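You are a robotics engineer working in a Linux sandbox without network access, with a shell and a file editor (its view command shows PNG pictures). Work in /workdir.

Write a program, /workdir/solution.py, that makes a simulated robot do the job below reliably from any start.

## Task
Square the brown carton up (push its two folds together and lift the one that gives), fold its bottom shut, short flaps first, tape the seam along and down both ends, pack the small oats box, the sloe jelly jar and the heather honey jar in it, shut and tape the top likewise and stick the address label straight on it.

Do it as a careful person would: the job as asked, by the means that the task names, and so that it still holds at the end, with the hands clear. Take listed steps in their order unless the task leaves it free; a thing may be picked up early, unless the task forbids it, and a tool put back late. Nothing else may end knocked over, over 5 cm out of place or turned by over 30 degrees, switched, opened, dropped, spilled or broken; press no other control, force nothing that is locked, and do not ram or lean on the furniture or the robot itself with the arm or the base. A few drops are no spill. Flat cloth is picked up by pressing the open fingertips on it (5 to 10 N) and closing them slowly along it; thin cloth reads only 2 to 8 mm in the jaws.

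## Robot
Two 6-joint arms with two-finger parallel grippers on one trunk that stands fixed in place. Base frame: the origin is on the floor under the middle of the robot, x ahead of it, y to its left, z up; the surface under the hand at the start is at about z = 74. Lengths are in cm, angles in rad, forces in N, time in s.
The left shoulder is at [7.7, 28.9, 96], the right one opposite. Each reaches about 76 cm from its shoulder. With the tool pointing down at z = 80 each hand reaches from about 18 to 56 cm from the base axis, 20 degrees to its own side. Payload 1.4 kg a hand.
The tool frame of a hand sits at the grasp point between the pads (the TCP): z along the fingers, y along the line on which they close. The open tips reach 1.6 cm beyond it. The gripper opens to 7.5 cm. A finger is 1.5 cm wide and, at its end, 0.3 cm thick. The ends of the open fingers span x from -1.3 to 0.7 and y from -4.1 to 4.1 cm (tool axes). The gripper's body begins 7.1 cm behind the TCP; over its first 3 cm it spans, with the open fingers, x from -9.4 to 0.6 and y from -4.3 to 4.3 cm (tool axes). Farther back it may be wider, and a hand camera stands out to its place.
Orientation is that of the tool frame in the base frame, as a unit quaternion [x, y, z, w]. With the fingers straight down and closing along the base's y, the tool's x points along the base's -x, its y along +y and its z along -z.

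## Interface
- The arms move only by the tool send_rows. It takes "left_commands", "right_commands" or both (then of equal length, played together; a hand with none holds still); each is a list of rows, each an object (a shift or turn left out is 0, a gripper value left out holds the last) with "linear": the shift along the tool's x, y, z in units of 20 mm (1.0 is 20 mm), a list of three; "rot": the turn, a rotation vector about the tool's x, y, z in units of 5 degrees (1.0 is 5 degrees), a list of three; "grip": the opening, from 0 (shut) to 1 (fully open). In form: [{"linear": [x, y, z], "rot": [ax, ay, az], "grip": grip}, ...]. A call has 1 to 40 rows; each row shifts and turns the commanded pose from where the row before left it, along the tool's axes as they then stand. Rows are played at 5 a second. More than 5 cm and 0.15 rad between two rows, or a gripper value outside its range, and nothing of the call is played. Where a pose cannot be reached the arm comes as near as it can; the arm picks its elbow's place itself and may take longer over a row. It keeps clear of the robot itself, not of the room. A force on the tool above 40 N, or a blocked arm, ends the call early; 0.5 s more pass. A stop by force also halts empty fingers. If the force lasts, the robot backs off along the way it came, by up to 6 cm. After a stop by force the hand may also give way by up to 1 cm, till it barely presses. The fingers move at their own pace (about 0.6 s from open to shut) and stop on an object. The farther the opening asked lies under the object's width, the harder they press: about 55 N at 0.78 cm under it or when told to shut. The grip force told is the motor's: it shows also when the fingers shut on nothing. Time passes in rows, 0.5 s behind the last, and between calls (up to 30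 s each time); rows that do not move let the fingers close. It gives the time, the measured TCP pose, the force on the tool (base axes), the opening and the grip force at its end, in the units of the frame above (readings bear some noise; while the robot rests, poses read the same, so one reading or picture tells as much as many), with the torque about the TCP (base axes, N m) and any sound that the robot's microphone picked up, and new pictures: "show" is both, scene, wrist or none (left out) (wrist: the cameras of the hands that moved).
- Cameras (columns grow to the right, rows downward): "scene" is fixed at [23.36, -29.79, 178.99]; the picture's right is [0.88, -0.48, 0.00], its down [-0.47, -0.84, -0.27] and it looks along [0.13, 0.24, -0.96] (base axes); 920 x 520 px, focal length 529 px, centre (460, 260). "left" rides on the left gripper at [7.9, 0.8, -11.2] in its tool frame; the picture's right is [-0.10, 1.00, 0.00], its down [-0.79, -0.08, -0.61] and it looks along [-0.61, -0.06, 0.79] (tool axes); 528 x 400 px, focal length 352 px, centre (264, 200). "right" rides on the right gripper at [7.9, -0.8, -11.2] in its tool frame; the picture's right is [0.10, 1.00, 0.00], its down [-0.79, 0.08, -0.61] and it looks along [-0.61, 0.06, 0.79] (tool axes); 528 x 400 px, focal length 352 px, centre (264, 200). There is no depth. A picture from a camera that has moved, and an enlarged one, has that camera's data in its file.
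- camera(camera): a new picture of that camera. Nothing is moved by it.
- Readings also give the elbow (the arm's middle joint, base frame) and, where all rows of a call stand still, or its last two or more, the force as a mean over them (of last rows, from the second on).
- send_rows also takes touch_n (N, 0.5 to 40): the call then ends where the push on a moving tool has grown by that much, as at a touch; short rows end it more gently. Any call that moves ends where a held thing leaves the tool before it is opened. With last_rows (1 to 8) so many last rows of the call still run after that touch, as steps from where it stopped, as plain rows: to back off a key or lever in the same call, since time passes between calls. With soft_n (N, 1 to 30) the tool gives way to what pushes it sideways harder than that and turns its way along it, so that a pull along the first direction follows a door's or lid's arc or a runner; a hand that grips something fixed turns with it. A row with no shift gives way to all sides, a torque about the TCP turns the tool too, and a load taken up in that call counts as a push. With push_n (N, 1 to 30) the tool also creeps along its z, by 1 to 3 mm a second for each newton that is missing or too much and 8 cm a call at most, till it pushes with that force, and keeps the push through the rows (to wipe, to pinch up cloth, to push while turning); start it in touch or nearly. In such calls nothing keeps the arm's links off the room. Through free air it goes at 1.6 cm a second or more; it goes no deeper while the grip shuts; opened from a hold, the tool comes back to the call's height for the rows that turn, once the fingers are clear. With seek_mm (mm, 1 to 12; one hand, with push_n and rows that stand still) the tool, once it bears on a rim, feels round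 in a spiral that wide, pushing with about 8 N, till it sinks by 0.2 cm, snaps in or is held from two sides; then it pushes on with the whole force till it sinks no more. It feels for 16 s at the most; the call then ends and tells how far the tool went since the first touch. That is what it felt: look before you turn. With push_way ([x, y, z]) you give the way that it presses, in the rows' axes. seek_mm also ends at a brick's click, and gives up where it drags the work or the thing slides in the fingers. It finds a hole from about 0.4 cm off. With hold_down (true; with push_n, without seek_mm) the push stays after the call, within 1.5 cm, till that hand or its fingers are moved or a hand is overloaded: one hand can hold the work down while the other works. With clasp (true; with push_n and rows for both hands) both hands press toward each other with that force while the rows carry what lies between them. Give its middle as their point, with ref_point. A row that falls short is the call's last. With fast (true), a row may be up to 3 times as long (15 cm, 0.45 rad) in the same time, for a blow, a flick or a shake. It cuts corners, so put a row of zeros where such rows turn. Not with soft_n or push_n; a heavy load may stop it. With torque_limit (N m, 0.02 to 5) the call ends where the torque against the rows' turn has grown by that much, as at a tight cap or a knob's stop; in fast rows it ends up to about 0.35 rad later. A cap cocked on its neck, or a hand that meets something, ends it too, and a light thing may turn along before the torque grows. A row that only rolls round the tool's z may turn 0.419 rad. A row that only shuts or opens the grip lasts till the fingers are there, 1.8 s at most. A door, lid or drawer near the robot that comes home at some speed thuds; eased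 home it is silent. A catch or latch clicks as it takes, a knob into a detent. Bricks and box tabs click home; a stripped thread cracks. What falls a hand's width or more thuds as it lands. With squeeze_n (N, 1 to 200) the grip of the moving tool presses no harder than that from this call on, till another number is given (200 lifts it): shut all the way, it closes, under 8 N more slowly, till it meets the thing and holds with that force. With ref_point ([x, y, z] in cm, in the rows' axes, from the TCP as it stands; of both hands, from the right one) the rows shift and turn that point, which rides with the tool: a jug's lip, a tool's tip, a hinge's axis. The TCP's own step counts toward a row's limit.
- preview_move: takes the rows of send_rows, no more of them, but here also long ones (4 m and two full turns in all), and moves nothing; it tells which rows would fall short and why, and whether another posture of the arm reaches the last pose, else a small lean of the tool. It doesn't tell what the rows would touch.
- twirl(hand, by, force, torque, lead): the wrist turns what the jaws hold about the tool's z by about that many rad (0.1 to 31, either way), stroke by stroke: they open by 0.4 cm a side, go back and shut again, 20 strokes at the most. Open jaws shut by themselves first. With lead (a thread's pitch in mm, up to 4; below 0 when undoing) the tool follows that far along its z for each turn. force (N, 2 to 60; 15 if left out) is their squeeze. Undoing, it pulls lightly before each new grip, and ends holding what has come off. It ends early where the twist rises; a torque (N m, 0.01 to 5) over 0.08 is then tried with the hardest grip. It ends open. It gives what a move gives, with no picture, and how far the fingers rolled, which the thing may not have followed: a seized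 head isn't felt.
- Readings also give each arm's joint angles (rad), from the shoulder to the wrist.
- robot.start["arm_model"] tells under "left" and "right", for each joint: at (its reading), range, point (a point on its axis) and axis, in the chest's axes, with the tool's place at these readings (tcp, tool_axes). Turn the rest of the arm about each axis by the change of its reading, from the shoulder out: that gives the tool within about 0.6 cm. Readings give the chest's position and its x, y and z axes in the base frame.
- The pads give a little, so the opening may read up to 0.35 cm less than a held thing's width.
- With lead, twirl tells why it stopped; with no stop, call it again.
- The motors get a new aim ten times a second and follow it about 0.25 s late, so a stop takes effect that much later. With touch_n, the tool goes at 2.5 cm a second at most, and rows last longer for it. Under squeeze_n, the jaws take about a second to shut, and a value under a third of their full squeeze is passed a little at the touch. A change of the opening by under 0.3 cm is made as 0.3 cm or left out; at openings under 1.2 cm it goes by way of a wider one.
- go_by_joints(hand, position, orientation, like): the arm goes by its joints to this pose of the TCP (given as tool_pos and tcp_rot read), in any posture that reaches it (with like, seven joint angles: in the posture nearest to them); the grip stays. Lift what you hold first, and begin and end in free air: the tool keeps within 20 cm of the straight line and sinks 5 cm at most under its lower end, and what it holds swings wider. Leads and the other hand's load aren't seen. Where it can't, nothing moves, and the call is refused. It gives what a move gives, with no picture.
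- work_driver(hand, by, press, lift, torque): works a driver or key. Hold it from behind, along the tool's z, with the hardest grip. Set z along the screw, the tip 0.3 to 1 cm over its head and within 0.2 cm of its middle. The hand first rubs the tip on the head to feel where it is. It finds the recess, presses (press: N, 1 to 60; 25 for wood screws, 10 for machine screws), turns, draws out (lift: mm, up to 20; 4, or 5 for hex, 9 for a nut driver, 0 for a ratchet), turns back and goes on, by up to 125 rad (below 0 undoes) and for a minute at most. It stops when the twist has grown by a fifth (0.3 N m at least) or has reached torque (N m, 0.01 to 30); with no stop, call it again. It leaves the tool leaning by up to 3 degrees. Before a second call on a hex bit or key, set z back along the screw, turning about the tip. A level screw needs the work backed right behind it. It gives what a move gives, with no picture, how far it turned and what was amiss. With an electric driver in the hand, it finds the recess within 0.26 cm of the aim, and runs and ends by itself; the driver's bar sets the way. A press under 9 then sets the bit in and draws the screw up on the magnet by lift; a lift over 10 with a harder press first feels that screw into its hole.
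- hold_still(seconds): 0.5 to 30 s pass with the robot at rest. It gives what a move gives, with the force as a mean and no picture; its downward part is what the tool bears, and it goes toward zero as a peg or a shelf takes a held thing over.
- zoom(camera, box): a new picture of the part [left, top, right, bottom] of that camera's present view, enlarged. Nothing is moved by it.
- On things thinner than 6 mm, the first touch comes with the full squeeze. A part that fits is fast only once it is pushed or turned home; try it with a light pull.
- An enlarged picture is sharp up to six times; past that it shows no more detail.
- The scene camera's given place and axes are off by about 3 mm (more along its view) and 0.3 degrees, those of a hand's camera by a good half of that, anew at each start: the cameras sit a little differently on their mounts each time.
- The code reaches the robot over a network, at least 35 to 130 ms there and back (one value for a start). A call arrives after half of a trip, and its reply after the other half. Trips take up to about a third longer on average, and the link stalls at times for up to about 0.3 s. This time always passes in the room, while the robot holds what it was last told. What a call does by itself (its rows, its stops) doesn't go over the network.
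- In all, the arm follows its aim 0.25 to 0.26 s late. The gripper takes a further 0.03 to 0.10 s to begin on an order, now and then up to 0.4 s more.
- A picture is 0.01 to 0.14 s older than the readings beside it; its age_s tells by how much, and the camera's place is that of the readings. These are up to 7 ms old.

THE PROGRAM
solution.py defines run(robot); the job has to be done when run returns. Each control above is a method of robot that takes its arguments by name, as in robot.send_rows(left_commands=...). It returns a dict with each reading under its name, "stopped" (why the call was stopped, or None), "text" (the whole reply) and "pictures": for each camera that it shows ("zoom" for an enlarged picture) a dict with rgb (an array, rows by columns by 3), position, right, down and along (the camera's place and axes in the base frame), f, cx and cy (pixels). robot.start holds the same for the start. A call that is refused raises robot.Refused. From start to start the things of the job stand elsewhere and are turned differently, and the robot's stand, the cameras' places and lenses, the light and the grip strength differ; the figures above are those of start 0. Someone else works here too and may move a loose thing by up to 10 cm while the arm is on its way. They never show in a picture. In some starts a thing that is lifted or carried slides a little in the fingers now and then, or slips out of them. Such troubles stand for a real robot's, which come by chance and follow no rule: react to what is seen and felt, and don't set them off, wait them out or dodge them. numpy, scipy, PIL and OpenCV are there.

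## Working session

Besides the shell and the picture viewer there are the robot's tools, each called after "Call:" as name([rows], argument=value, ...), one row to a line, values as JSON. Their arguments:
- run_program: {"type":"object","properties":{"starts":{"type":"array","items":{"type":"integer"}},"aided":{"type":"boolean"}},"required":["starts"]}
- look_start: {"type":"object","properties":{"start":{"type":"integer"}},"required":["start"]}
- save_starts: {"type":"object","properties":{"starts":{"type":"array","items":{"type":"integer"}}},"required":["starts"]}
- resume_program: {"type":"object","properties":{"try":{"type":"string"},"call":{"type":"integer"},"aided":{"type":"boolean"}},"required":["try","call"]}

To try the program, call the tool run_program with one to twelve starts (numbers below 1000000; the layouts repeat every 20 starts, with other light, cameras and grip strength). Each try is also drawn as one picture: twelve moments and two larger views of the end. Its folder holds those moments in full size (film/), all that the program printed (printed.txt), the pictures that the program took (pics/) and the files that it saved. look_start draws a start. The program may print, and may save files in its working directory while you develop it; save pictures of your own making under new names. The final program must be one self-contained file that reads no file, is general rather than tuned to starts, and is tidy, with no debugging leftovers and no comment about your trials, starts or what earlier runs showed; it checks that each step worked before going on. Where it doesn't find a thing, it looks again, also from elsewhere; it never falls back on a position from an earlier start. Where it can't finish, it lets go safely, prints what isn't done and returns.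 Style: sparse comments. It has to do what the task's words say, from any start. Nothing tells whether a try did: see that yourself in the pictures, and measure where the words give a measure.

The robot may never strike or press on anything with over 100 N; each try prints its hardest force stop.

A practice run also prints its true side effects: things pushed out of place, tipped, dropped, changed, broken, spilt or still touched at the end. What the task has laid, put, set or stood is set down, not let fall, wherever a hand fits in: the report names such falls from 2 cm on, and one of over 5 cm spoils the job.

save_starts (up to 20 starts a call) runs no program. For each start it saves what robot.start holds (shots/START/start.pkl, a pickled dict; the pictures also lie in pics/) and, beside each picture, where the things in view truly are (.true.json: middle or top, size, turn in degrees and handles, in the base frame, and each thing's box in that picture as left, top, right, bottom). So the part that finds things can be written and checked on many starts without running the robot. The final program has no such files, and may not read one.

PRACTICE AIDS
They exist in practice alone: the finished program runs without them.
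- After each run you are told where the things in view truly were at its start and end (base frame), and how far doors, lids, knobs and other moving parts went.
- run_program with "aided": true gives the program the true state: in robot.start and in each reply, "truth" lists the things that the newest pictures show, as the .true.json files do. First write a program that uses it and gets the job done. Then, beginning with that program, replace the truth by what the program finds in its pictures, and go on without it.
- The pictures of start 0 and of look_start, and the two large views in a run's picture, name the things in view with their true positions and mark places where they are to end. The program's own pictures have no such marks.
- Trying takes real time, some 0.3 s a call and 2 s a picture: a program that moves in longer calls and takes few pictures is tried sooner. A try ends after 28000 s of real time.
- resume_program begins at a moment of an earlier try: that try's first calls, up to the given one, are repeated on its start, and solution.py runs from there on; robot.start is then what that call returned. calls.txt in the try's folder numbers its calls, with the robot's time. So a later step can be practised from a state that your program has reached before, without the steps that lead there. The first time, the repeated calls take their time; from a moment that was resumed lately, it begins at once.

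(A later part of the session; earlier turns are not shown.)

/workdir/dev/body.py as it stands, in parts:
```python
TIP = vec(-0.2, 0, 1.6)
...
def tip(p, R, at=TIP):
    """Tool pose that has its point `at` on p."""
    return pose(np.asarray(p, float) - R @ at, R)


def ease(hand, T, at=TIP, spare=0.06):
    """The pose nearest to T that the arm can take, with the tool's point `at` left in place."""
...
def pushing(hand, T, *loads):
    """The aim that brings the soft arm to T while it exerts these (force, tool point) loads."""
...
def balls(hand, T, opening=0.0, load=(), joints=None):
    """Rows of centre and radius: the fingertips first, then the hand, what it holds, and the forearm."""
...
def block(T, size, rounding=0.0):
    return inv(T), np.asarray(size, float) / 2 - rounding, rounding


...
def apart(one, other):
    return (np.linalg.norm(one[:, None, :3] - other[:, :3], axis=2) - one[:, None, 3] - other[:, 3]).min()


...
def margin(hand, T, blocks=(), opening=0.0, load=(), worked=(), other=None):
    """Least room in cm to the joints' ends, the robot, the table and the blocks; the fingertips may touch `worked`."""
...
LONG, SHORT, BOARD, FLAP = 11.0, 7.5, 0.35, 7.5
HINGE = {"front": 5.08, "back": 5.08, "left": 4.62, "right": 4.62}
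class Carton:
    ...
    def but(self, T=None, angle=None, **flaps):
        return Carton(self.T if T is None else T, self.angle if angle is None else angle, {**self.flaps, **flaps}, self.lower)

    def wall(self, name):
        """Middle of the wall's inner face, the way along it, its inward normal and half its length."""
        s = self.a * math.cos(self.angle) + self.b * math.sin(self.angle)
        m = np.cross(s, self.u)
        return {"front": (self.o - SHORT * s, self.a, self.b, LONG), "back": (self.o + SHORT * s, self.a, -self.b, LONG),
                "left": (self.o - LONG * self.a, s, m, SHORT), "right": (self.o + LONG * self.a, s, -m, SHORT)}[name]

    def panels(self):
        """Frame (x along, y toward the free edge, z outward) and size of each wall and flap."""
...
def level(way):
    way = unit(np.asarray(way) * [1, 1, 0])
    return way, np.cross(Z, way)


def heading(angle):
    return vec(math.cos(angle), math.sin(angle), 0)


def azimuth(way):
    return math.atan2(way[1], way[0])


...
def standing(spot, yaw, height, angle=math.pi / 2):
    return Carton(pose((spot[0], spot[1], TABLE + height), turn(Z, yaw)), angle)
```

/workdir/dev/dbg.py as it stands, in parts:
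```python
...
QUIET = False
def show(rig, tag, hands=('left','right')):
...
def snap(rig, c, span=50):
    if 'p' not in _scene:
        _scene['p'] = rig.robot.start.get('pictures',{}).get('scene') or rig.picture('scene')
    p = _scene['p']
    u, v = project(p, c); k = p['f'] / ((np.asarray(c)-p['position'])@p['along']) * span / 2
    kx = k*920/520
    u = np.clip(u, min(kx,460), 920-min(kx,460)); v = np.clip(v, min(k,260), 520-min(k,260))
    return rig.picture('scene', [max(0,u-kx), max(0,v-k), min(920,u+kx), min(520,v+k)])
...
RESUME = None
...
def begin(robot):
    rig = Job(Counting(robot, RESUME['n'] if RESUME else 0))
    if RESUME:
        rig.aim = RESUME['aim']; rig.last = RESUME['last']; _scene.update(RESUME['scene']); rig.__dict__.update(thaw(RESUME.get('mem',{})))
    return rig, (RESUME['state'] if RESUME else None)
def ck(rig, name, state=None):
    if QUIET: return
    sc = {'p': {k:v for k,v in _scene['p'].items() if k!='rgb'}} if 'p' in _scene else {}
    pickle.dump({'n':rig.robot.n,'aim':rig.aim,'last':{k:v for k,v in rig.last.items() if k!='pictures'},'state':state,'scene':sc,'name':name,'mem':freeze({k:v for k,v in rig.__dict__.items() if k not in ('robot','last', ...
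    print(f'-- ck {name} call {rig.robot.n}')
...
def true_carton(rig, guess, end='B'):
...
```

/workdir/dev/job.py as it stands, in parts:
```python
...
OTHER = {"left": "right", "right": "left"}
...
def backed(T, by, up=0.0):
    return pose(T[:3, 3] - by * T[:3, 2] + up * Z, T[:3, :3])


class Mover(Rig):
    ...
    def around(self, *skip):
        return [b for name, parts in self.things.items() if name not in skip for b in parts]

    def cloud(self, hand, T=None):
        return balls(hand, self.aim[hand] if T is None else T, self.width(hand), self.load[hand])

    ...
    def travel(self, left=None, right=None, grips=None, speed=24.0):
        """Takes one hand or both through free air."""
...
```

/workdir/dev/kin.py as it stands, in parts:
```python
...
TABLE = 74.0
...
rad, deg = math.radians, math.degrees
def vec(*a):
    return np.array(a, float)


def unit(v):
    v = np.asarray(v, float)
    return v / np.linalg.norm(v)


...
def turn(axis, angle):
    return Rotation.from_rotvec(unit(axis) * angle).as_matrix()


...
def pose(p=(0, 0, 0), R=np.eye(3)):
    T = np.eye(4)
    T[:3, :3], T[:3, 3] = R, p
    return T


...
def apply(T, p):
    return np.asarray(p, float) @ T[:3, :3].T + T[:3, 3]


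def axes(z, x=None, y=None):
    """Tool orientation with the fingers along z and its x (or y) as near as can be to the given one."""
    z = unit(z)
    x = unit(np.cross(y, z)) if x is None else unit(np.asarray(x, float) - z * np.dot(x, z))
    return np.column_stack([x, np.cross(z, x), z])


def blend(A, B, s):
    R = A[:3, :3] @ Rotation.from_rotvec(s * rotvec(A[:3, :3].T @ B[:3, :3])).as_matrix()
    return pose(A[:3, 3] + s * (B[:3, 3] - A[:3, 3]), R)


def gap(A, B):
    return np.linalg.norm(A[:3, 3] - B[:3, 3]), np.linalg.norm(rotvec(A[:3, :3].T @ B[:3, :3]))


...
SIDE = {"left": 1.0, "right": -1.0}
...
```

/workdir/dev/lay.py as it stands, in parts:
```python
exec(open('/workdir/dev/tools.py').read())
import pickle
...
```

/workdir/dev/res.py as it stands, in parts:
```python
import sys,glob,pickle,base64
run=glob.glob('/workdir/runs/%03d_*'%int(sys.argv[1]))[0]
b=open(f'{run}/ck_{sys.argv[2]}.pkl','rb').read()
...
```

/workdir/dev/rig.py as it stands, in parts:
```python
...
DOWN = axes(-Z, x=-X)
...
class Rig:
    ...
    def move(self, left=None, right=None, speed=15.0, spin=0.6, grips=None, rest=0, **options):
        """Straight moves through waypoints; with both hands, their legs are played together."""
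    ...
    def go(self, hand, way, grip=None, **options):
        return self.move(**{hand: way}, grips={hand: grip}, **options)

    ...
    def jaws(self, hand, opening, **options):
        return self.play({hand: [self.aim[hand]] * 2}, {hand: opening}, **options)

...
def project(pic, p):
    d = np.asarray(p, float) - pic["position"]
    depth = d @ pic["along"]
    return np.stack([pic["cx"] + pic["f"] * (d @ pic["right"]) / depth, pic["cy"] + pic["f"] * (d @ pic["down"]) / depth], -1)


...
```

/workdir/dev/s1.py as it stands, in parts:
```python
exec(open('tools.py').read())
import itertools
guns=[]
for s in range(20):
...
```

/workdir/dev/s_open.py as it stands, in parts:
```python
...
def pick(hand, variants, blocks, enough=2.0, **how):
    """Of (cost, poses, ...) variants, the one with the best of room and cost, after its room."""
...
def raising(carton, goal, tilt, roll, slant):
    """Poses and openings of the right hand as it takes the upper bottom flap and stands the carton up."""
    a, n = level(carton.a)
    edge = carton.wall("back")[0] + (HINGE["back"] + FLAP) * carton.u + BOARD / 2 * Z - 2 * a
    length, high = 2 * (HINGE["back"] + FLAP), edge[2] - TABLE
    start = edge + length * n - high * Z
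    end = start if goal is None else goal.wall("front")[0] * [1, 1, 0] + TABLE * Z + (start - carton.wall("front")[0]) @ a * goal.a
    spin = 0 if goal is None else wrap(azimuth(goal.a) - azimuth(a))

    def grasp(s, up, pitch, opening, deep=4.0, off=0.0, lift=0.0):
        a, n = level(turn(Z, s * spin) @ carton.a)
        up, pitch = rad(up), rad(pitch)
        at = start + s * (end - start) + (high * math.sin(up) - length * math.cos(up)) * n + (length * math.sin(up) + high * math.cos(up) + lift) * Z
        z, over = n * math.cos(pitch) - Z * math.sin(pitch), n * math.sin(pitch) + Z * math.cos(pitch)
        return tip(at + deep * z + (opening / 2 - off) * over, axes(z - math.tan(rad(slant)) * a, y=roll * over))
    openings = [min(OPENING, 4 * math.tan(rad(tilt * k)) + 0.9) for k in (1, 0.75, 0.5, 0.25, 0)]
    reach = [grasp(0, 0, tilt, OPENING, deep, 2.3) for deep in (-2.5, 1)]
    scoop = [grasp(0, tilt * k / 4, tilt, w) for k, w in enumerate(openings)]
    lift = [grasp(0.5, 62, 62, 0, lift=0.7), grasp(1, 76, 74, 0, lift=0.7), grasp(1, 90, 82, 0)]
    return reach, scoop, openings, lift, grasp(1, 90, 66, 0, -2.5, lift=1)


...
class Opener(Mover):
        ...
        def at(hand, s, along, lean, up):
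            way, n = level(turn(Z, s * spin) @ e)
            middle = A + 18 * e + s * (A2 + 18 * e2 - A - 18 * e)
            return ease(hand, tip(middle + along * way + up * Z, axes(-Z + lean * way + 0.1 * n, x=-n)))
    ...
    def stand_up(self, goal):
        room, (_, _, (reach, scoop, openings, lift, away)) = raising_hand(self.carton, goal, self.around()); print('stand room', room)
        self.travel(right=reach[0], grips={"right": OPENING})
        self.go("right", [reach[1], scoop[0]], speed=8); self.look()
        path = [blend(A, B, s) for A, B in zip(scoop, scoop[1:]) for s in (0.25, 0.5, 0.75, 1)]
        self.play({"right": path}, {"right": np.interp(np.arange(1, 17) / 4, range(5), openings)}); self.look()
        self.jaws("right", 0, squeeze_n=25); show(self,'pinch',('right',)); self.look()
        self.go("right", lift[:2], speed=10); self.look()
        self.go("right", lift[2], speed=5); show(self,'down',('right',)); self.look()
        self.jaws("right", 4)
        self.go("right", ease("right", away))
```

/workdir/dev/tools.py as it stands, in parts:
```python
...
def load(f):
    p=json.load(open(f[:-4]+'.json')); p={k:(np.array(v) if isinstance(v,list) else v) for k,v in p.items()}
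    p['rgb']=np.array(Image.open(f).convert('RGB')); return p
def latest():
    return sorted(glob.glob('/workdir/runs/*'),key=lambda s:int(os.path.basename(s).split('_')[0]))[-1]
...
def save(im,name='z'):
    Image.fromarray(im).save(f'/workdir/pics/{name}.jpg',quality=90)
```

```bash
cd /workdir/dev; cat > s_flaps.py <<'E'


# ---------------------------------------------------------------- folding an end shut

def tool_ways(tilts=(0, 15, 30, 42)):
    for tilt in tilts:
        for lean in np.radians(np.arange(0, 360, 40 if tilt else 360)):
            for roll in np.radians(np.arange(0, 360, 30)):
                yield turn(np.cross(heading(lean), Z), rad(tilt)) @ turn(Z, roll) @ DOWN


WAYS = list(tool_ways())


def touching(p, R, push):
    """Tool pose whose shut fingertips just meet a surface at p, pushing along `push`."""
    k = R.T @ unit(push)
    return tip(p, R, vec(-0.3 + 0.9 * np.clip(3 * k[0], -1, 1), 0.3 * np.clip(3 * k[1], -1, 1), 1.6))


def on_flap(carton, name, along, r, angle, off=0.0):
    """A place on the flap's outer face and the way to push there."""
    middle, way, inward, _ = carton.wall(name)
    f = rad(angle)
    push = inward * math.cos(f) - carton.u * math.sin(f)
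    return middle + HINGE[name] * carton.u + along * way + r * (carton.u * math.cos(f) + inward * math.sin(f)) - (BOARD + off) * push, push


def pinching(carton, name, along, tilt, roll, deep=3.4):
    middle, way, inward, _ = carton.wall(name)
    p = middle + (HINGE[name] + FLAP - deep) * carton.u + along * way - BOARD / 2 * inward
    return tip(p, axes(-carton.u + math.tan(rad(tilt)) * way, x=roll * way))


class Folder(Opener):
    def finger_way(self, hand, steps, wanted, other=None):
        """The hand's best orientation for fingertip steps (place, push, carton, panel pushed)."""
        fixed = self.around()
        scenes = [(fixed + c.blocks(name), [block(*c.panels()[name])]) for _, _, c, name in steps]
        best = -99.0, None, None
        for cost, R in sorted(((np.linalg.norm(R[:, 2] - unit(wanted)) + 0.15 * gap(pose(R=R), pose(R=self.aim[hand][:3, :3]))[1], R) for R in WAYS), key=lambda w: w[0]):
            room = 1.8
            for (p, push, _, _), (blocks, worked) in zip(steps, scenes):
                if room - cost <= best[0]:
                    break
                room = min(room, margin(hand, touching(p, R, push), blocks, worked=worked, other=other))
            if room - cost > best[0]:
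                best = room - cost, room, R
        print('   finger', hand, round(best[1],1), np.round(best[2][:,2],2), np.round(best[2][:,0],1))
        return best[2]

    def shear(self, spot):
        """Both hands on the long flaps work the creases past square, so that the carton stays square."""
        now = self.carton
        upright = standing(now.o, azimuth(now.a), 12.6, now.angle)
        states = [now.but(blend(upright.T, spot.T, s), a) for s, a in ((0, now.angle), (0.5, rad(65)), (1, rad(90)), (1, rad(120)), (1, rad(152)))]
        holds = {}
        for h, name, along in (("left", "front", -7.5), ("right", "back", 8)):
            variants = [(abs(t - 35) / 30, [pinching(c, name, along, t * SIDE[h], roll) for c in states]) for t in (20, 35, 45) for roll in (1, -1)]
            room, (_, holds[h]) = pick(h, variants, self.around()); print('   hold', h, round(room,1), _)
        print('   apart', [round(apart(balls('left',A),balls('right',B)),1) for A,B in zip(*holds.values())])
        for h in SIDE:
            if h == "right":
                self.jaws(h, 3)
                self.go(h, holds[h][0], speed=10)
            else:
                self.travel(left=backed(holds[h][0], 3, 2), grips={h: 6})
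                self.go(h, holds[h][0], speed=8)
            self.jaws(h, 0, squeeze_n=25); show(self,'pinch',(h,)); self.look()
        up = lambda T: backed(T, 0, 0.8)
        self.move(**{h: [up(T) for T in way] for h, way in holds.items()}, speed=10); show(self,'sheared'); self.look()
        self.move(**{h: [up(way[3]), up(way[2]), way[2]] for h, way in holds.items()}, speed=10); show(self,'square'); self.look(spot)
        self.jaws("right", 3)
        self.go("right", ease("right", backed(holds["right"][2], 4, 1.5))); self.look()

    def fold(self, hand, name, along, to, lift=True):
        carton = self.carton
        start = deg(carton.flaps[name])
        plan = [(a, np.interp(a, (0, 45, 90, 135), (6.2, 4.9, 3.9, 3.6))) for a in np.linspace(start, to, max(2, round((to - start) / 22) + 1))]
        steps = [(*on_flap(carton, name, along, r, a), carton.but(**{name: rad(a)}), name + " flap") for a, r in plan]
        first = (*on_flap(carton, name, along, plan[0][1], start, 2.0), carton, name + " flap")
        R = self.finger_way(hand, [first] + steps, -Z + 0.5 * carton.wall(name)[2], self.cloud(OTHER[hand]))
        way = [touching(p, R, push) for p, push, _, _ in [first] + steps]
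        self.travel(**{hand: way[0]}, grips={hand: 0})
        self.go(hand, way[1:], speed=6); show(self, name, (hand,)); self.look(carton.but(**{name: rad(min(to,90))}))
        if lift:
            self.go(hand, touching(*on_flap(carton, name, along, 3.9, 90, 2.5)[:1], R, -Z), speed=10)
        else:
            self.go(hand, pushing(hand, way[-1], -4 * Z), speed=6)

    def pin(self, hand, name, along, r, force=4):
        """Holds the carton down by a fingertip on a folded flap."""
        shut = self.carton.but(**{name: math.pi / 2})
        step = (*on_flap(shut, name, along, r, 90), shut, name + " flap")
        R = self.finger_way(hand, [step], -Z + 0.6 * SIDE[hand] * shut.a, self.cloud(OTHER[hand]))
        T = touching(step[0], R, -Z)
        self.go(hand, [backed(T, 0, 2), pushing(hand, T, -force * Z)], speed=8); show(self, 'pin', (hand,))
E
python3 - <<'E'
s=open('/workdir/dev/s_open.py').read()
s=s.replace('''        self.jaws("right", 4)
        self.go("right", ease("right", away))
''','')
s=s.replace("BOARD / 2 * Z - 2 * a","BOARD / 2 * Z + 1 * a")
s=s.replace('''self.go("right", [reach[1], scoop[0]], speed=8); self.look()''','''self.go("right", [reach[1], scoop[0]], speed=8)''').replace("openings)}); self.look()","openings)})")
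s=s.replace('''        self.go("right", lift[2], speed=5); show''','''        c = self.carton
        foot = c.wall("front")[0] - (HINGE["front"] + FLAP) * c.u
        rest = -math.atan2(c.u @ np.cross(Z, c.a), c.u[2])
        P = self.at("right")
        arc = [pose(foot * [1, 1, 0] + TABLE * Z) @ pose(R=turn(level(c.a)[0], -s * rest)) @ pose(-foot) @ P for s in (0.5, 1)]
        arc = [ease("right", tip(apply(A, TIP), blend(P, lift[2], s)[:3, :3])) for A, s in zip(arc, (0.5, 1))]
        self.go("right", arc, speed=5); show''')
open('/workdir/dev/s_open.py','w').write(s)
E
cat > e15.py <<'E'

class Job(Folder):
    end = 'B'
    def look(self, guess=None):
        self.carton = true_carton(self, guess or self.carton, self.end)
        return self.carton
def run(robot):
    rig, st = begin(robot); at = RESUME['name'] if RESUME else 'start'
    if QUIET and at=='lying': rig.look = lambda g=None: setattr(rig,'carton',g or rig.carton)
    if at == 'lying':
        goal = standing((40,-16),rad(-80),12.6,rad(45))
        rig.stand_up(goal); rig.look(goal); ck(rig,'stand'); at = 'stand'
    if at == 'stand':
        rig.shear(standing((41,-13),rad(-75),12.6)); ck(rig,'square'); at = 'square'
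    if at == 'square':
        rig.fold('right','right',0,133); rig.look(); rig.pin('right','right',3,0.5)
        rig.jaws('left',3); rig.go('left',ease('left',backed(rig.aim['left'],4,1.5))); rig.look()
        rig.fold('left','left',0,133); rig.look(); ck(rig,'short'); at = 'short'
    if at == 'short':
        rig.fold('left','front',-4,92,False)
        rig.go('right',backed(rig.at('right'),1,2))
        rig.fold('right','back',4,92,False); snap(rig,rig.carton.o+5*Z,45); ck(rig,'long')
        rig.move(**{h:ease(h,backed(rig.at(h),4,4)) for h in SIDE}); rig.look(); ck(rig,'creased')
E
python3 res.py 35 lying; ./build.sh kin.py rig.py body.py job.py s_open.py s_flaps.py dbg.py resume.py e15.py; time python3 mock.py 7
```

```text
035_start7 call 24
built
stand room 2.0
   hold left 2.0 0.0
   hold right -6.2 0.5
   apart [np.float64(17.7), np.float64(15.0), np.float64(10.5), np.float64(4.6), np.float64(-0.9)]
   ! tight way 0.2 ['left']
MOCK call 11 right room -0.05 [-0.01  0.64  0.98  1.58  1.23 -1.77] [ 47.8 -28.9  97.2]
MOCK call 12 right room -0.05 [-0.01  0.64  0.98  1.58  1.23 -1.77] [ 47.8 -28.9  97.2]
MOCK call 13 right room -0.30 [ 0.2   0.97  0.36  1.84  1.22 -1.64] [ 50.7 -19.5  98. ]
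MOCK call 14 right room -0.30 [ 0.2   0.97  0.36  1.84  1.22 -1.64] [ 50.7 -19.5  98. ]
MOCK call 15 right room -0.21 [ 0.2   0.91  0.52  1.74  1.22 -1.64] [ 50.7 -19.5  97.2]
MOCK call 16 right room -0.05 [ 0.18  0.73  0.74  1.59  1.22 -1.62] [ 50.7 -20.1  99.8]
   finger right 1.8 [ 0.04  0.25 -0.97] [ 0.  -1.  -0.3]
   finger right 1.1 [ 0.09  0.49 -0.87] [ 0.  -0.9 -0.5]
   finger left 1.8 [ 0.2  -0.17 -0.97] [-0.5  0.8 -0.2]
MOCK call 25 left room 0.01 [ 0.86  0.93  0.55  1.41  1.61 -0.19] [39.1 -6.1 95.7]
   finger left 0.7 [ 0.5   0.   -0.87] [-0.7  0.5 -0.4]
   ! tight way 0.4 ['left']
MOCK call 26 left room 0.04 [ 0.86  0.8   0.61  1.39  1.62 -0.2 ] [ 38.5  -5.7 100.4]
MOCK call 27 left room 0.03 [1.15 0.86 0.59 1.46 2.04 0.56] [ 30.6 -10.8  98.7]
   finger right 0.8 [ 0.12  0.66 -0.74] [ 0.  -0.8 -0.7]
mock time 72 calls 34
real	0m14.138s
user	0m13.705s
sys	0m0.131s
```

```bash
cd /workdir/dev; python3 - <<'E'
s=open('s_flaps.py').read()
a=s.index('    def shear('); b=s.index('    def fold(')
s=s[:a]+'''    def shear(self, spot):
        """Both hands on the short flaps work the creases past square, so that the carton stays square."""
        now = self.carton
        upright = standing(now.o, azimuth(now.a), 12.6, now.angle)
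        best = None
        for spin in (0, -0.25, -0.5):
            states = [now.but(blend(upright.T, spot.T, s) @ pose(R=turn(Z, k * spin)), a)
                      for s, k, a in ((0, 0, now.angle), (0.5, 0, rad(65)), (1, 0, rad(90)), (1, 0.5, rad(121)), (1, 1, rad(152)))]
            holds = {}
            for h in SIDE:
                variants = []
                for tilt, roll, along in itertools.product((0, 12, 24, 36), (1, -1), (0, -1.5, 1.5)):
                    way = [pinching(c, h, along, tilt, roll) for c in states]
                    cramped = max(0, 1.2 - margin(h, way[0], upright.blocks(h + " flap", h), 4.5))
                    variants.append((abs(tilt - 12) / 60 + abs(along) / 10 + cramped, way))
                holds[h] = pick(h, variants, self.around())
            room = min(r - v[0] for r, v in holds.values())
            room = min(room, *(apart(balls("left", A), balls("right", B)) for A, B in zip(*(v[1] for _, v in holds.values())))) + spin / 2
            print('   shear', spin, round(room,1), [(round(r,1), round(v[0],2)) for r,v in holds.values()])
            if best is None or room > best[0]:
                best = room, {h: v[1] for h, (_, v) in holds.items()}
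        holds = best[1]
        self.travel(**{h: ease(h, backed(way[0], 4.5)) for h, way in holds.items()}, grips={"left": 4.5, "right": 4.5})
        self.move(**{h: way[0] for h, way in holds.items()}, speed=8)
        self.move(**{h: way[0] for h, way in holds.items()}, rest=2, grips={"left": 0, "right": 0}, squeeze_n=25); show(self,'pinch'); self.look()
        up = lambda T: backed(T, 0, 0.8)
        self.move(**{h: [up(T) for T in way] for h, way in holds.items()}, speed=10); show(self,'sheared'); self.look()
        self.move(**{h: [up(way[3]), up(way[2]), way[2]] for h, way in holds.items()}, speed=10); show(self,'square'); self.look(spot)
        self.let_go("right"); self.look()

    def let_go(self, hand, opening=3.0):
        self.jaws(hand, opening)
        self.go(hand, ease(hand, backed(self.aim[hand], 4.5)), speed=10)

'''+s[b:]
open('s_flaps.py','w').write(s)
k=open('kin.py').read(); open('kin.py','w').write('import itertools\n'+k)
s=open('e15.py').read()
s=s.replace("rig.stand_up(goal); rig.look(goal)","rig.stand_up(goal); rig.let_go('right',5); rig.look(goal)")
s=s.replace("rig.jaws('left',3); rig.go('left',ease('left',backed(rig.aim['left'],4,1.5)))","rig.let_go('left')")
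s=s.replace("standing((41,-13)","standing((38,-12)")
open('e15.py','w').write(s)
E
./build.sh kin.py rig.py body.py job.py s_open.py s_flaps.py dbg.py resume.py e15.py; time python3 mock.py 7
```

```text
built
stand room 2.0
   shear 0 -4.5 [(np.float64(-3.4), 1.08), (2.0, 0.15)]
   shear -0.25 -4.6 [(np.float64(-3.4), 1.08), (2.0, 0.15)]
   shear -0.5 -7.0 [(np.float64(-6.4), np.float64(0.36)), (2.0, 0.15)]
   ! tight way 0.5 ['left', 'right']
MOCK call 10 left room 0.00 [0.83 0.91 0.53 1.5  1.62 0.21] [37.8 -4.7 96.8]
MOCK call 11 left room 0.00 [0.83 0.91 0.53 1.5  1.62 0.21] [37.8 -4.7 96.8]
MOCK call 12 left room -0.15 [0.82 0.69 0.88 1.68 1.74 2.17] [34.9 -1.9 97.6]
MOCK call 13 left room -0.13 [0.82 0.69 0.89 1.66 1.76 2.06] [34.8 -1.8 97.6]
   finger right 1.8 [ 0.04  0.25 -0.97] [ 0.  -1.  -0.3]
   finger right 1.1 [ 0.09  0.49 -0.87] [ 0.  -0.9 -0.5]
   finger left 1.8 [ 0.2  -0.17 -0.97] [-0.5  0.8 -0.2]
   finger left 0.7 [ 0.5   0.   -0.87] [-0.7  0.5 -0.4]
   finger right 0.7 [ 0.09  0.49 -0.87] [-0.5 -0.7 -0.5]
mock time 71 calls 33
real	0m16.579s
user	0m16.243s
sys	0m0.121s
```

```bash
cd /workdir/dev; python3 - <<'E'
s=open('s_flaps.py').read()
a=s.index('    def shear('); b=s.index('        self.travel(**{h: ease(h, backed(way[0], 4.5))')
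s=s[:a]+'''    def shear(self, spot):
        """Both hands work the creases past square, so that the carton stays square."""
        room, holds = shearing_hands(self.carton, spot, self.around()); print('   shear', room)
'''+s[b:]
s=s.replace('''class Folder(''','''def shearing_hands(now, spot, blocks):
    upright = standing(now.o, azimuth(now.a), 12.6, now.angle)
    states = [upright.but(blend(upright.T, spot.T, s), a) for s, a in ((0, now.angle), (0.5, rad(65)), (1, rad(90)), (1, rad(121)), (1, rad(152)))]
    rooms, holds = [], {}
    for h, name, places in (("left", "front", (-6, -7.5, -4)), ("right", "right", (0, -1.5, 1.5))):
        variants = []
        for tilt, roll, along in itertools.product((12, 24, 36, 44), (1, -1), places):
            way = [pinching(c, name, along, tilt, roll) for c in states]
            cramped = max(0, 1.0 + 0.1 - margin(h, way[0], upright.blocks(name + " flap", name), 4.5))
            variants.append((abs(tilt - 24) / 60 + abs(along - places[0]) / 10 + cramped, way))
        room, (cost, holds[h]) = pick(h, variants, blocks)
        rooms.append(room - cost)
    return rooms + [min(apart(balls("left", A), balls("right", B)) for A, B in zip(*holds.values()))], holds


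class Folder(''')
open('s_flaps.py','w').write(s)
E
cat > /tmp/t.py <<'E'
exec(''.join(open('/workdir/dev/'+f).read() for f in 'kin.py rig.py body.py job.py s_open.py s_flaps.py'.split()))
for yaw in (-100,-85,-70):
  print('yaw',yaw)
  for x in (32,36,40,44):
    s=''
    for y in (-20,-15,-10,-5):
        r,_=shearing_hands(standing((x,y),rad(yaw),12.6,rad(40)),standing((x,y),rad(yaw),12.6),[])
        s+='| %4.1f %4.1f %4.1f '%tuple(r)
    print(x,s)
E
python3 /tmp/t.py
```

```text
yaw -100
32 |  0.9  2.0 -0.5 |  0.9  2.0 -0.5 |  1.5  2.0 -1.8 |  1.6  2.0 -1.4 
36 |  0.5  2.0  0.8 |  0.9  2.0 -0.5 |  1.5  2.0 -1.8 |  1.6  2.0 -1.4 
40 | -0.3  2.0  4.2 |  0.5  2.0  0.8 |  0.9  2.0 -0.5 |  1.5  2.0 -1.8 
44 | -6.2  2.0  4.2 | -0.2  2.0  2.7 |  0.5  2.0  0.8 |  0.9  2.0 -0.5 
yaw -85
32 |  0.9  2.0 -0.5 |  0.9  2.0 -0.5 |  1.5  2.0 -1.8 |  1.6  2.0 -1.4 
36 |  0.5  2.0  0.8 |  0.9  2.0 -0.5 |  1.5  2.0 -1.8 |  1.6  2.0 -1.4 
40 |  0.2  2.0  0.8 |  0.9  2.0 -0.5 |  0.9  2.0 -0.5 |  1.5  2.0 -1.8 
44 | -0.3  2.0  4.2 |  0.5  2.0  0.8 |  0.9  2.0 -0.5 |  0.9  2.0 -0.5 
yaw -70
32 |  0.7  2.0 -0.5 |  0.9  2.0 -0.5 |  1.5  2.0 -1.8 |  1.6  2.0 -1.4 
36 |  0.5  2.0  0.8 |  0.9  2.0 -0.5 |  1.5  2.0 -1.8 |  1.5  2.0 -1.8 
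40 |  0.5  2.0  0.8 |  0.9  2.0 -0.5 |  0.9  2.0 -0.5 |  1.5  2.0 -1.8 
44 | -0.3  2.0  4.2 |  0.5  2.0  0.8 |  0.9  2.0 -0.5 |  0.9  2.0 -0.5 
```

```bash
cd /workdir/dev; python3 - <<'E'
s=open('s_flaps.py').read()
s=s.replace("(-6, -7.5, -4)","(-7.5, -6, -4.5)").replace("(1, rad(121)), (1, rad(152))","(1, rad(120)), (1, rad(148))").replace("(0, -1.5, 1.5))):","(0, -2, 2))):")
s=s.replace('''            variants.append((abs(tilt - 24) / 60''','''            if holds:
                cramped += max(0, 2 - apart(balls("left", holds["left"][-1]), balls(h, way[-1])))
            variants.append((abs(tilt - 24) / 60''')
open('s_flaps.py','w').write(s)
E
python3 /tmp/t.py | sed -n 6,15p;  ./build.sh kin.py rig.py body.py job.py s_open.py s_flaps.py dbg.py resume.py e15.py; time python3 mock.py 7
```

```text
yaw -85
32 |  0.4  1.8  2.1 |  0.8  1.3  2.7 |  1.1  1.5  2.7 |  1.3  0.4  0.9 
36 |  0.1  1.8  3.0 |  0.4  1.8  2.1 |  1.1  1.5  2.7 |  1.3  0.4  0.9 
40 |  0.1  1.8  3.0 |  0.4  1.8  2.1 |  0.4  1.8  2.1 |  1.1  1.5  2.7 
44 | -0.1  2.0  4.5 |  0.1  1.8  3.0 |  0.4  1.8  2.1 |  1.1  1.5  2.7 
yaw -70
32 |  0.4  1.8  2.1 |  0.4  1.8  2.1 |  1.1  1.5  2.7 |  1.3  0.4  0.9 
36 |  0.1  1.8  3.0 |  0.4  1.8  2.1 |  1.1  1.5  2.7 |  1.2  0.4  0.9 
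40 |  0.1  1.8  3.0 |  0.4  1.8  2.1 |  0.4  1.8  2.1 |  1.1  1.5  2.7 
44 | -0.1  2.0  4.5 |  0.1  1.8  3.0 |  0.4  1.8  2.1 |  1.1  1.5  2.7 
built
stand room 2.0
   shear [np.float64(0.891551849595202), 1.8, np.float64(2.1423565811354006)]
   ! tight way 0.2 ['left', 'right']
   finger right 1.8 [ 0.04  0.25 -0.97] [ 0.  -1.  -0.3]
   finger right 1.1 [ 0.09  0.49 -0.87] [ 0.  -0.9 -0.5]
   finger left 1.8 [ 0.2  -0.17 -0.97] [-0.5  0.8 -0.2]
   finger left 0.7 [ 0.5   0.   -0.87] [-0.7  0.5 -0.4]
   finger right 0.7 [ 0.09  0.49 -0.87] [-0.5 -0.7 -0.5]
mock time 69 calls 33
real	0m9.129s
user	0m9.145s
sys	0m0.060s
```

Call:
resume_program(try="035_start7", call=24, aided=true)

```text
start 7: the program ran to its end; ended at 126 s after 49 calls; force stops 0; side effects: none; picture: runs/036_start7/film.png
truly, at the start (base frame, cm): brown carton middle [38.3, -16.7, 74.2], turned -110.0 degrees; small oats box middle [46.3, 27.3, 75.8], turned 80.0 degrees; brown carton inside top [34.1, -15.2, 81.8], turned -110.0 degrees; sloe jelly jar middle [28.2, 15.1, 77.1], turned -118.0 degrees; heather honey jar middle [23.0, 27.1, 77.1], turned 69.0 degrees; address label middle [45.1, 9.6, 81.5], turned -124.0 degrees; brown carton left bottom flap middle [31.5, -10.5, 74.8], turned to 0.0 degrees (shut 90.0, open 0.0); brown carton front bottom flap middle [29.9, -13.7, 74.2], turned to 0.0 degrees (shut 90.0, open 0.0); brown carton left wall middle [39.5, -13.4, 74.8], turned to 2.0 degrees (shut 90.0, open 0.0); label feeder middle [47.3, 8.1, 77.7], turned -124.0 degrees; brown carton back bottom flap middle [24.8, -27.8, 75.1], turned to 0.0 degrees (shut 90.0, open 0.0); brown carton back wall middle [33.2, -30.8, 75.1], turned to 178.0 degrees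 (shut 90.0, open 0.0); brown carton left top flap middle [47.5, -16.3, 74.8], turned to 0.0 degrees (shut 90.0, open 0.0); brown carton front top flap middle [46.6, -19.7, 74.2], turned to 0.0 degrees (shut 90.0, open 0.0); brown carton back top flap middle [41.6, -33.8, 75.1], turned to 0.0 degrees (shut 90.0, open 0.0)
truly, at the end (base frame, cm): brown carton middle [31.0, -10.2, 86.6], turned -77.0 degrees; small oats box middle [46.3, 27.3, 75.8], turned 80.0 degrees; brown carton inside top [38.5, -8.4, 91.1], turned -77.0 degrees; sloe jelly jar middle [28.2, 15.1, 77.1], turned -118.0 degrees; heather honey jar middle [23.0, 27.1, 77.1], turned 69.0 degrees; address label middle [45.1, 9.6, 81.5], turned -124.0 degrees; brown carton front bottom flap middle [31.0, -10.2, 95.5], turned to -0.2 degrees (shut 90.0, open 0.0); brown carton back bottom flap middle [46.2, -8.1, 95.5], turned to 0.9 degrees (shut 90.0, open 0.0); brown carton left bottom flap middle [36.2, 0.7, 95.0], turned to 16.9 degrees (shut 90.0, open 0.0); brown carton right bottom flap middle [41.0, -18.9, 95.0], turned to 17.4 degrees (shut 90.0, open 0.0); brown carton left wall middle [36.1, 1.8, 86.6], turned to 84.3 degrees (shut 90.0, open 0.0); brown carton back wall middle [46.2, -8.1, 86.6], turned to 95.7 degrees (shut 90.0, open 0.0); brown carton right wall middle [41.2, -20.0, 86.6], turned to 84.3 degrees (shut 90.0, open 0.0); brown carton front top flap middle [31.1, -10.2, 77.8], turned to 1.4 degrees (shut 90.0, open 0.0); brown carton left top flap middle [36.1, 1.8, 78.2], turned to -0.7 degrees (shut 90.0, open 0.0); brown carton right top flap middle [41.2, -20.1, 78.2], turned to -0.7 degrees (shut 90.0, open 0.0)
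truly, parts that move: brown carton left bottom flap turns from 90 (shut) to 0 (open) degrees: 0 at the start, 0 to 38.3 on the way, 16.9 at the end; brown carton front bottom flap turns from 90 (shut) to 0 (open) degrees: 0 at the start, -2.2 to 0.9 on the way, -0.2 at the end; brown carton left wall turns from 90 (shut) to 0 (open) degrees: 2 at the start, 2 to 135 on the way, 84.3 at the end; brown carton back bottom flap turns from 90 (shut) to 0 (open) degrees: 0 at the start, -3.5 to 7.4 on the way, 0.9 at the end; brown carton back wall turns from 90 (shut) to 0 (open) degrees: 178 at the start, 45 to 178 on the way, 95.7 at the end; brown carton left top flap turns from 90 (shut) to 0 (open) degrees: 0 at the start, -1.4 to 3 on the way, -0.7 at the end; brown carton front top flap turns from 90 (shut) to 0 (open) degrees: 0 at the start, -1 to 4.2 on the way, 1.4 at the end; brown carton back top flap turns from 90 (shut) to 0 (open) degrees: 0 at the start, 0 to 2.2 on the way, 1 at the end
0.   0.4] r0.4 F[0 0 0] w0.29 | r [ 45.8 -25.1  96.9] e[-0.  -0.3  0.4] r0.6 F[1 0 2] w0.29
   carton o[ 45.8 -14.3  86.7] yaw-83 c[ 0.  0. -1.] th45.1 cost0.02 fB=-1 kB=0 lB=1 rB=-2 fT=0 kT=1 lT=-1
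[83.4] sheared | l [ 33.5 -14.   97.8] e[-0.7 -0.2  0.1] r1.8 F[-4  3 -2] w0.31 | r [ 41.1 -23.9  97.4] e[ 0.4 -0.2  0.2] r3.4 F[-1  1  0] w0.39
   carton o[ 37.9 -12.7  86.9] yaw-71 c[-0.04 -0.01 -1.  ] th135.0 cost0.02 fB=-2 kB=0 lB=1 rB=5 fT=0 kT=1 lT=-1
[86.5] square | l [29.4 -8.8 97.3] e[ 0.2 -0.2  0.4] r0.7 F[ 2 -3  4] w0.29 | r [ 40.  -23.3  96.7] e[ 0.1 -0.2  0.2] r0.7 F[ 1 -1  4] w0.31
   carton o[ 37.9 -12.2  86.6] yaw-73 c[-0.  0. -1.] th88.5 cost0.01 fB=-0 kB=0 lB=1 rB=1 fT=-0 kT=1 lT=-1
   carton o[ 37.9 -12.2  86.6] yaw-73 c[-0.  0. -1.] th88.5 cost0.01 fB=-0 kB=0 lB=1 rB=1 fT=-0 kT=1 lT=-1
-- ck square call 47
   finger right 1.8 [ 0.04  0.25 -0.97] [ 0.  -1.  -0.3]
[96.3] right | r [ 42.8 -21.1  93.5] e[ 2.7 -1.4  2.7] r8.0 F[ 2 -4  8] w0.00
   carton o[ 37.8 -11.   86.6] yaw-73 c[ 0.  0. -1.] th96.3 cost0.01 fB=-2 kB=0 lB=1 rB=37 fT=-1 kT=2 lT=-1
   carton o[ 37.8 -11.   86.6] yaw-73 c[ 0.  0. -1.] th96.3 cost0.01 fB=-2 kB=0 lB=1 rB=36 fT=-1 kT=2 lT=-1
   finger right 1.2 [ 0.09  0.49 -0.87] [ 0.5 -0.8 -0.4]
[100.4] pin | r [ 43.5 -20.8  93.7] e[ 1.2 -0.2  1.8] r4.0 F[ 1 -1  6] w0.00
   carton o[ 37.2 -10.   86.6] yaw-73 c[-0.  0. -1.] th92.5 cost0.01 fB=-1 kB=0 lB=1 rB=22 fT=-1 kT=1 lT=-1
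   finger left 1.8 [ 0.2  -0.17 -0.97] [-0.5  0.8 -0.2]
[108.6] left | l [33.8  0.8 92.7] e[-1.1  3.3  1.9] r6.2 F[-1  5 10] w0.00
   carton o[ 37.5 -10.8  86.6] yaw-73 c[ 0.  0. -1.] th95.6 cost0.02 fB=-1 kB=-2 lB=38 rB=26 kT=1 lT=-1 rT=-1
   carton o[ 37.8 -11.2  86.6] yaw-73 c[ 0.  0. -1.] th96.1 cost0.01 fB=-1 kB=-2 lB=31 rB=27 kT=1 lT=-1 rT=-1
-- ck short call 61
   finger left 1.3 [ 0.67  0.   -0.74] [-0.4  0.9 -0.3]
   ! stop at 112.2 out of reach []
[115.7] front | l [32.3 -9.7 94.3] e[-0.4 -0.2  0.8] r1.3 F[-1  0  0] w0.00
   carton o[40.8 -8.9 86.6] yaw-68 c[-0.  0. -1.] th80.8 cost0.02 fB=-0 kB=-1 lB=17 rB=18 fT=-1 lT=-1 rT=-1
   finger right 1.6 [ 0.2   0.17 -0.97] [ 0.5 -0.9 -0. ]
   ! stop at 120.1 out of reach []
[123.2] back | r [ 50.4 -11.5  98.5] e[4.5 1.3 5. ] r13.6 F[ 3  0 12] w0.00
   carton o[40.2 -9.  86.8] yaw-69 c[-0.02 -0.01 -1.  ] th81.9 cost0.02 fB=-0 kB=-0 lB=17 rB=17 fT=1 lT=-1 rT=-1
-- ck long call 71
   carton o[38.6 -9.1 86.6] yaw-77 c[ 0. -0. -1.] th84.4 cost0.02 fB=-0 kB=1 lB=17 rB=17 fT=1 lT=-1 rT=-1
-- ck creased call 73
```

```bash
cd /workdir/dev; cat > crop.py <<'E'
# crop.py x y z span cols idx... : crops of the latest run's scene pictures round a point
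exec(open('/workdir/dev/tools.py').read())
R=os.environ.get('RUN') and glob.glob('/workdir/runs/%03d_*'%int(os.environ['RUN']))[0] or latest()
c=np.array(sys.argv[1:4],float); span=float(sys.argv[4]); cols=int(sys.argv[5])
fs=sorted([f for f in glob.glob(R+'/pics/*.png') if f.endswith(('scene.png','zoom.png'))])
idx=[int(i) for i in sys.argv[6:]] or range(len(fs))
ims=[]; W=min(500,1500//cols)
for i in idx:
    p=load(fs[i]); u,v=project(p,c); k=p['f']/((c-p['position'])@p['along'])*span/2
    im=cv2.warpAffine(p['rgb'],np.array([[W/2/k,0,W/2-u*W/2/k],[0,W/2/k,W/2-v*W/2/k]]),(W,W),flags=cv2.INTER_CUBIC)
    cv2.putText(im,f'{i} '+os.path.basename(fs[i])[:-4],(3,14),0,0.5,(255,255,0)); ims.append(im)
while len(ims)%cols: ims.append(0*ims[0])
save(np.vstack([np.hstack(ims[i:i+cols]) for i in range(0,len(ims),cols)])); print(len(fs),[os.path.basename(f)[:3] for f in fs])
E
python3 crop.py 38 -12 94 50 4 -11 -10 -8 -7; head -12 $(ls -d ../runs/036*)/printed.txt | cut -c1-170
```

```text
18 ['032', '038', '040', '042', '045', '050', '053', '055', '058', '062', '064', '068', '072', '074', '077', '083', '085', '087']
stand room 2.0
[59.7] pinch | r [ 45.9 -22.2  98.9] e[ 0.4 -0.2  0.2] r1.6 F[-1 -1  1] w0.29
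   carton o[ 46.9 -14.9  87.3] yaw-70 c[ 0.52  0.25 -0.82] th39.8 cost0.02 fB=1 kB=4 lB=1 rB=-2 fT=4 lT=-1
   carton o[ 40.8 -15.4  87.5] yaw-77 c[ 0.42  0.2  -0.89] th32.6 cost0.01 fB=1 kB=-4 lB=1 rB=-2 fT=4 lT=-1
[65.1] down | r [ 50.9 -20.6  99.8] e[-0.8  0.2  2.4] r1.7 F[-7  1  5] w0.31
   carton o[ 45.7 -15.   87.6] yaw-79 c[ 0.03  0.09 -1.  ] th46.1 cost0.02 fB=1 kB=7 lB=1 rB=-3 fT=2 lT=-1
   carton o[ 45.7 -14.4  86.6] yaw-84 c[-0.  0. -1.] th45.7 cost0.01 fB=1 kB=0 lB=1 rB=-1 fT=1 lT=-1
-- ck stand call 36
   shear [np.float64(0.9490901888900352), 1.8, np.float64(2.1423565811354006)]
[78.0] pinch | l [39.1 -4.3 97.3] e[ 0.1 -0.   0.4] r0.4 F[0 0 0] w0.29 | r [ 45.8 -25.1  96.9] e[-0.  -0.3  0.4] r0.6 F[1 0 2] w0.29
   carton o[ 45.8 -14.3  86.7] yaw-83 c[ 0.  0. -1.] th45.1 cost0.02 fB=-1 kB=0 lB=1 rB=-2 fT=0 kT=1 lT=-1
[83.4] sheared | l [ 33.5 -14.   97.8] e[-0.7 -0.2  0.1] r1.8 F[-4  3 -2] w0.31 | r [ 41.1 -23.9  97.4] e[ 0.4 -0.2  0.2] r3.4 F[-1  1  0] w0.39
```

View /workdir/pics/z.jpg

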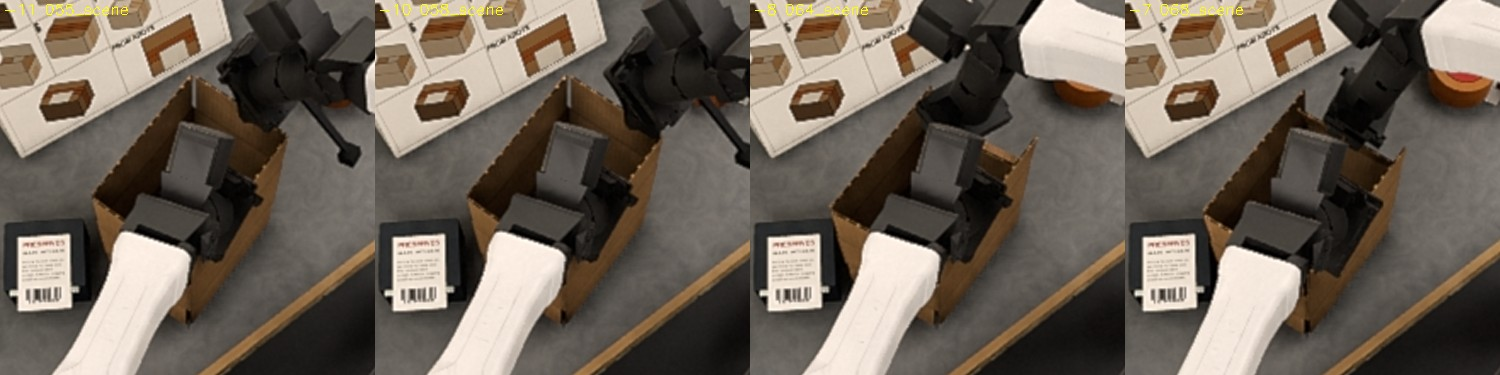

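```bash
cd /workdir/dev; grep "^\[\|carton o" ../runs/023_start0/printed.txt | cut -c1-200 | head -40; sed -n '/^def run/,$p' ../runs/023_start0/solution.py | cut -c1-220 | head -30
```

```text
   carton o[ 40.9 -21.4  86.6] yaw-81 c[-0. -0. -1.] th70.7 cost0.02 fB=-1 kB=2 lB=-2 rB=-1 fT=2 kT=-0 lT=-1 rT=-1
   carton o[ 38.4 -19.2  87. ] yaw-92 c[ 0.04  0.   -1.  ] th69.1 cost0.02 fB=-3 kB=2 lB=-2 rB=-1 fT=1 kT=-0 lT=-1 rT=-1
   carton o[ 38.8 -17.1  86.7] yaw-92 c[ 0.  0. -1.] th85.2 cost0.02 fB=-6 kB=2 lB=-2 rB=8 fT=4 kT=-0 lT=-1 rT=-1
   carton o[ 38.9 -14.8  86.7] yaw-92 c[ 0.  0. -1.] th101.6 cost0.02 fB=-5 kB=2 lB=-1 rB=14 fT=3 lT=-1 rT=-1
   carton o[ 38.7 -14.   86.7] yaw-92 c[ 0.01  0.   -1.  ] th108.1 cost0.02 fB=-5 kB=2 lB=-1 rB=21 fT=2 lT=-1 rT=-1
   carton o[ 38.8 -13.7  86.6] yaw-91 c[-0. -0. -1.] th108.5 cost0.01 fB=-6 kB=2 lB=-1 rB=25 fT=1 lT=-1 rT=-1
[82.8] 90 | l [31.1 -9.4 96.7] e[-0.2  0.6 -0.5] r2.2 F[0 2 0] w0.31 | r [ 41.2 -24.6  95.3] e[ 2.4 -1.7  2.2] r7.7 F[ 1 -7 10] w5.95
   carton o[ 38.8 -13.3  86.6] yaw-91 c[-0.  0. -1.] th106.9 cost0.01 fB=-7 kB=2 lB=-1 rB=28 fT=1 lT=-1 rT=-1
   carton o[ 38.6 -13.1  86.7] yaw-91 c[ 0.  0. -1.] th108.5 cost0.03 fB=-5 kB=2 lB=-1 rB=23 fT=1 lT=-1 rT=-1
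[87.5] 125 | l [31.3 -9.1 96.6] e[-0.   0.9 -0.5] r2.8 F[-1  2  1] w0.31 | r [ 42.  -24.3  95. ] e[ 3.2 -0.3  4.2] r9.8 F[ 0 -6 17] w5.95
   carton o[ 39.2 -12.9  86.6] yaw-90 c[-0.  0. -1.] th106.5 cost0.03 fB=-9 kB=2 lB=-1 rB=34 fT=-3 lT=-1 rT=-1
   carton o[ 39.  -14.   86.7] yaw-91 c[ 0.  0. -1.] th98.2 cost0.02 fB=-5 kB=2 lB=-1 rB=22 fT=1 lT=-1 rT=-1
[93.0] 165 | l [30.8 -9.4 96.8] e[-0.5  0.6 -0.4] r2.1 F[ 1 -1  0] w0.28 | r [ 40.3 -23.9  90.3] e[1.6 1.8 1.3] r5.1 F[0 3 3] w3.16
   carton o[ 38.1 -16.5  86.7] yaw-94 c[-0.01  0.   -1.  ] th86.6 cost0.06 fB=-5 kB=2 lB=-1 rB=130 fT=-1 kT=0 rT=-1
   carton o[ 38.2 -16.4  86.8] yaw-93 c[ 0.01 -0.   -1.  ] th87.4 cost0.04 fB=-5 kB=2 lB=-1 rB=88 fT=-1 kT=0 lT=-1 rT=-1
   carton o[ 38.2 -16.4  86.6] yaw-93 c[-0.  0. -1.] th87.5 cost0.03 fB=-1 kB=2 lB=-1 rB=88 fT=-1 kT=0 rT=-1
def run(robot):
    rig, st = begin(robot)
    o, a, b, c, th, fl = spy(rig, (vec(40.9,-21.4,86.6), turn(Z,rad(-81))@X, turn(Z,rad(9))@X, -Z, rad(70.7), {}))
    a = unit(a*[1,1,0]); b = np.cross(Z,a)
    F = o - 7.5*(a*math.cos(th)+b*math.sin(th))
    hold = lambda F, a, up=0: pose(F - 0.17*np.cross(Z,a) - 6*a + (10.6+up)*Z, axes(-Z+a*math.tan(rad(35))+np.cross(Z,a)*0.05, x=-a))
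    def push(h, phi, r=5.0, tilt=25, out=0.0, up=0, fwd=10):
        m = a*SIDE[h]
        H = o - 11*m + 4.62*Z; f = rad(phi)
        p = H + r*(m*math.sin(f)+Z*math.cos(f)) + (0.5+out)*(-m*math.cos(f)+Z*math.sin(f)) + up*Z
        return tip(p, axes(-Z+m*math.tan(rad(tilt))+b*math.tan(rad(fwd)), x=-m))
    rig.move(left=hold(F,a,5), right=pose(8*a+2*Z)@rig.aim['right'], grips={'left':5,'right':6}); rig.go('left', hold(F,a), speed=6); rig.jaws('left',0)
    F, a, b = vec(31.5,-16,86.6), -Y, X; o = F+7.5*b
    rig.go('left', [pose(0.3*Z)@rig.aim['left'], hold(F,a,0.3), hold(F,a)], speed=6); spy(rig)
    P = lambda h,*ks,**k: rig.go(h,[push(h,*k_) for k_ in ks],speed=6,**k)
    rig.go('right',[push('right',0,5,35,8,4), push('right',0,5,35,8)])
    P('right',(0,5,30)); spy(rig)
    P('right',(25,5,25)); spy(rig); snap(rig,o+8*Z,45)
    P('right',(45,5,25)); spy(rig)
    P('right',(65,5,25)); spy(rig)
    P('right',(90,5,25)); show(rig,'90'); spy(rig); snap(rig,o+8*Z,45)
    P('right',(90,5,35,0,7)); spy(rig)
    P('right',(90,5,25),(110,4,20),(125,4,15)); show(rig,'125'); spy(rig)
    P('right',(90,4,25),(90,4,35,0,7)); spy(rig)
    rig.go('right',[push('right',*k) for k in ((90,4,15),(125,4,5),(150,4,0),(165,4,0))], grip=3, speed=6); show(rig,'165'); spy(rig); snap(rig,o+8*Z,45)
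    P('right',(125,4,5),(90,4,25),(90,4,35,0,7)); spy(rig)
    ck(rig,'right',(o,a,b))
    rig.jaws('left',4); rig.go('left',hold(F,a,6)); spy(rig); snap(rig,o+8*Z,45)
```

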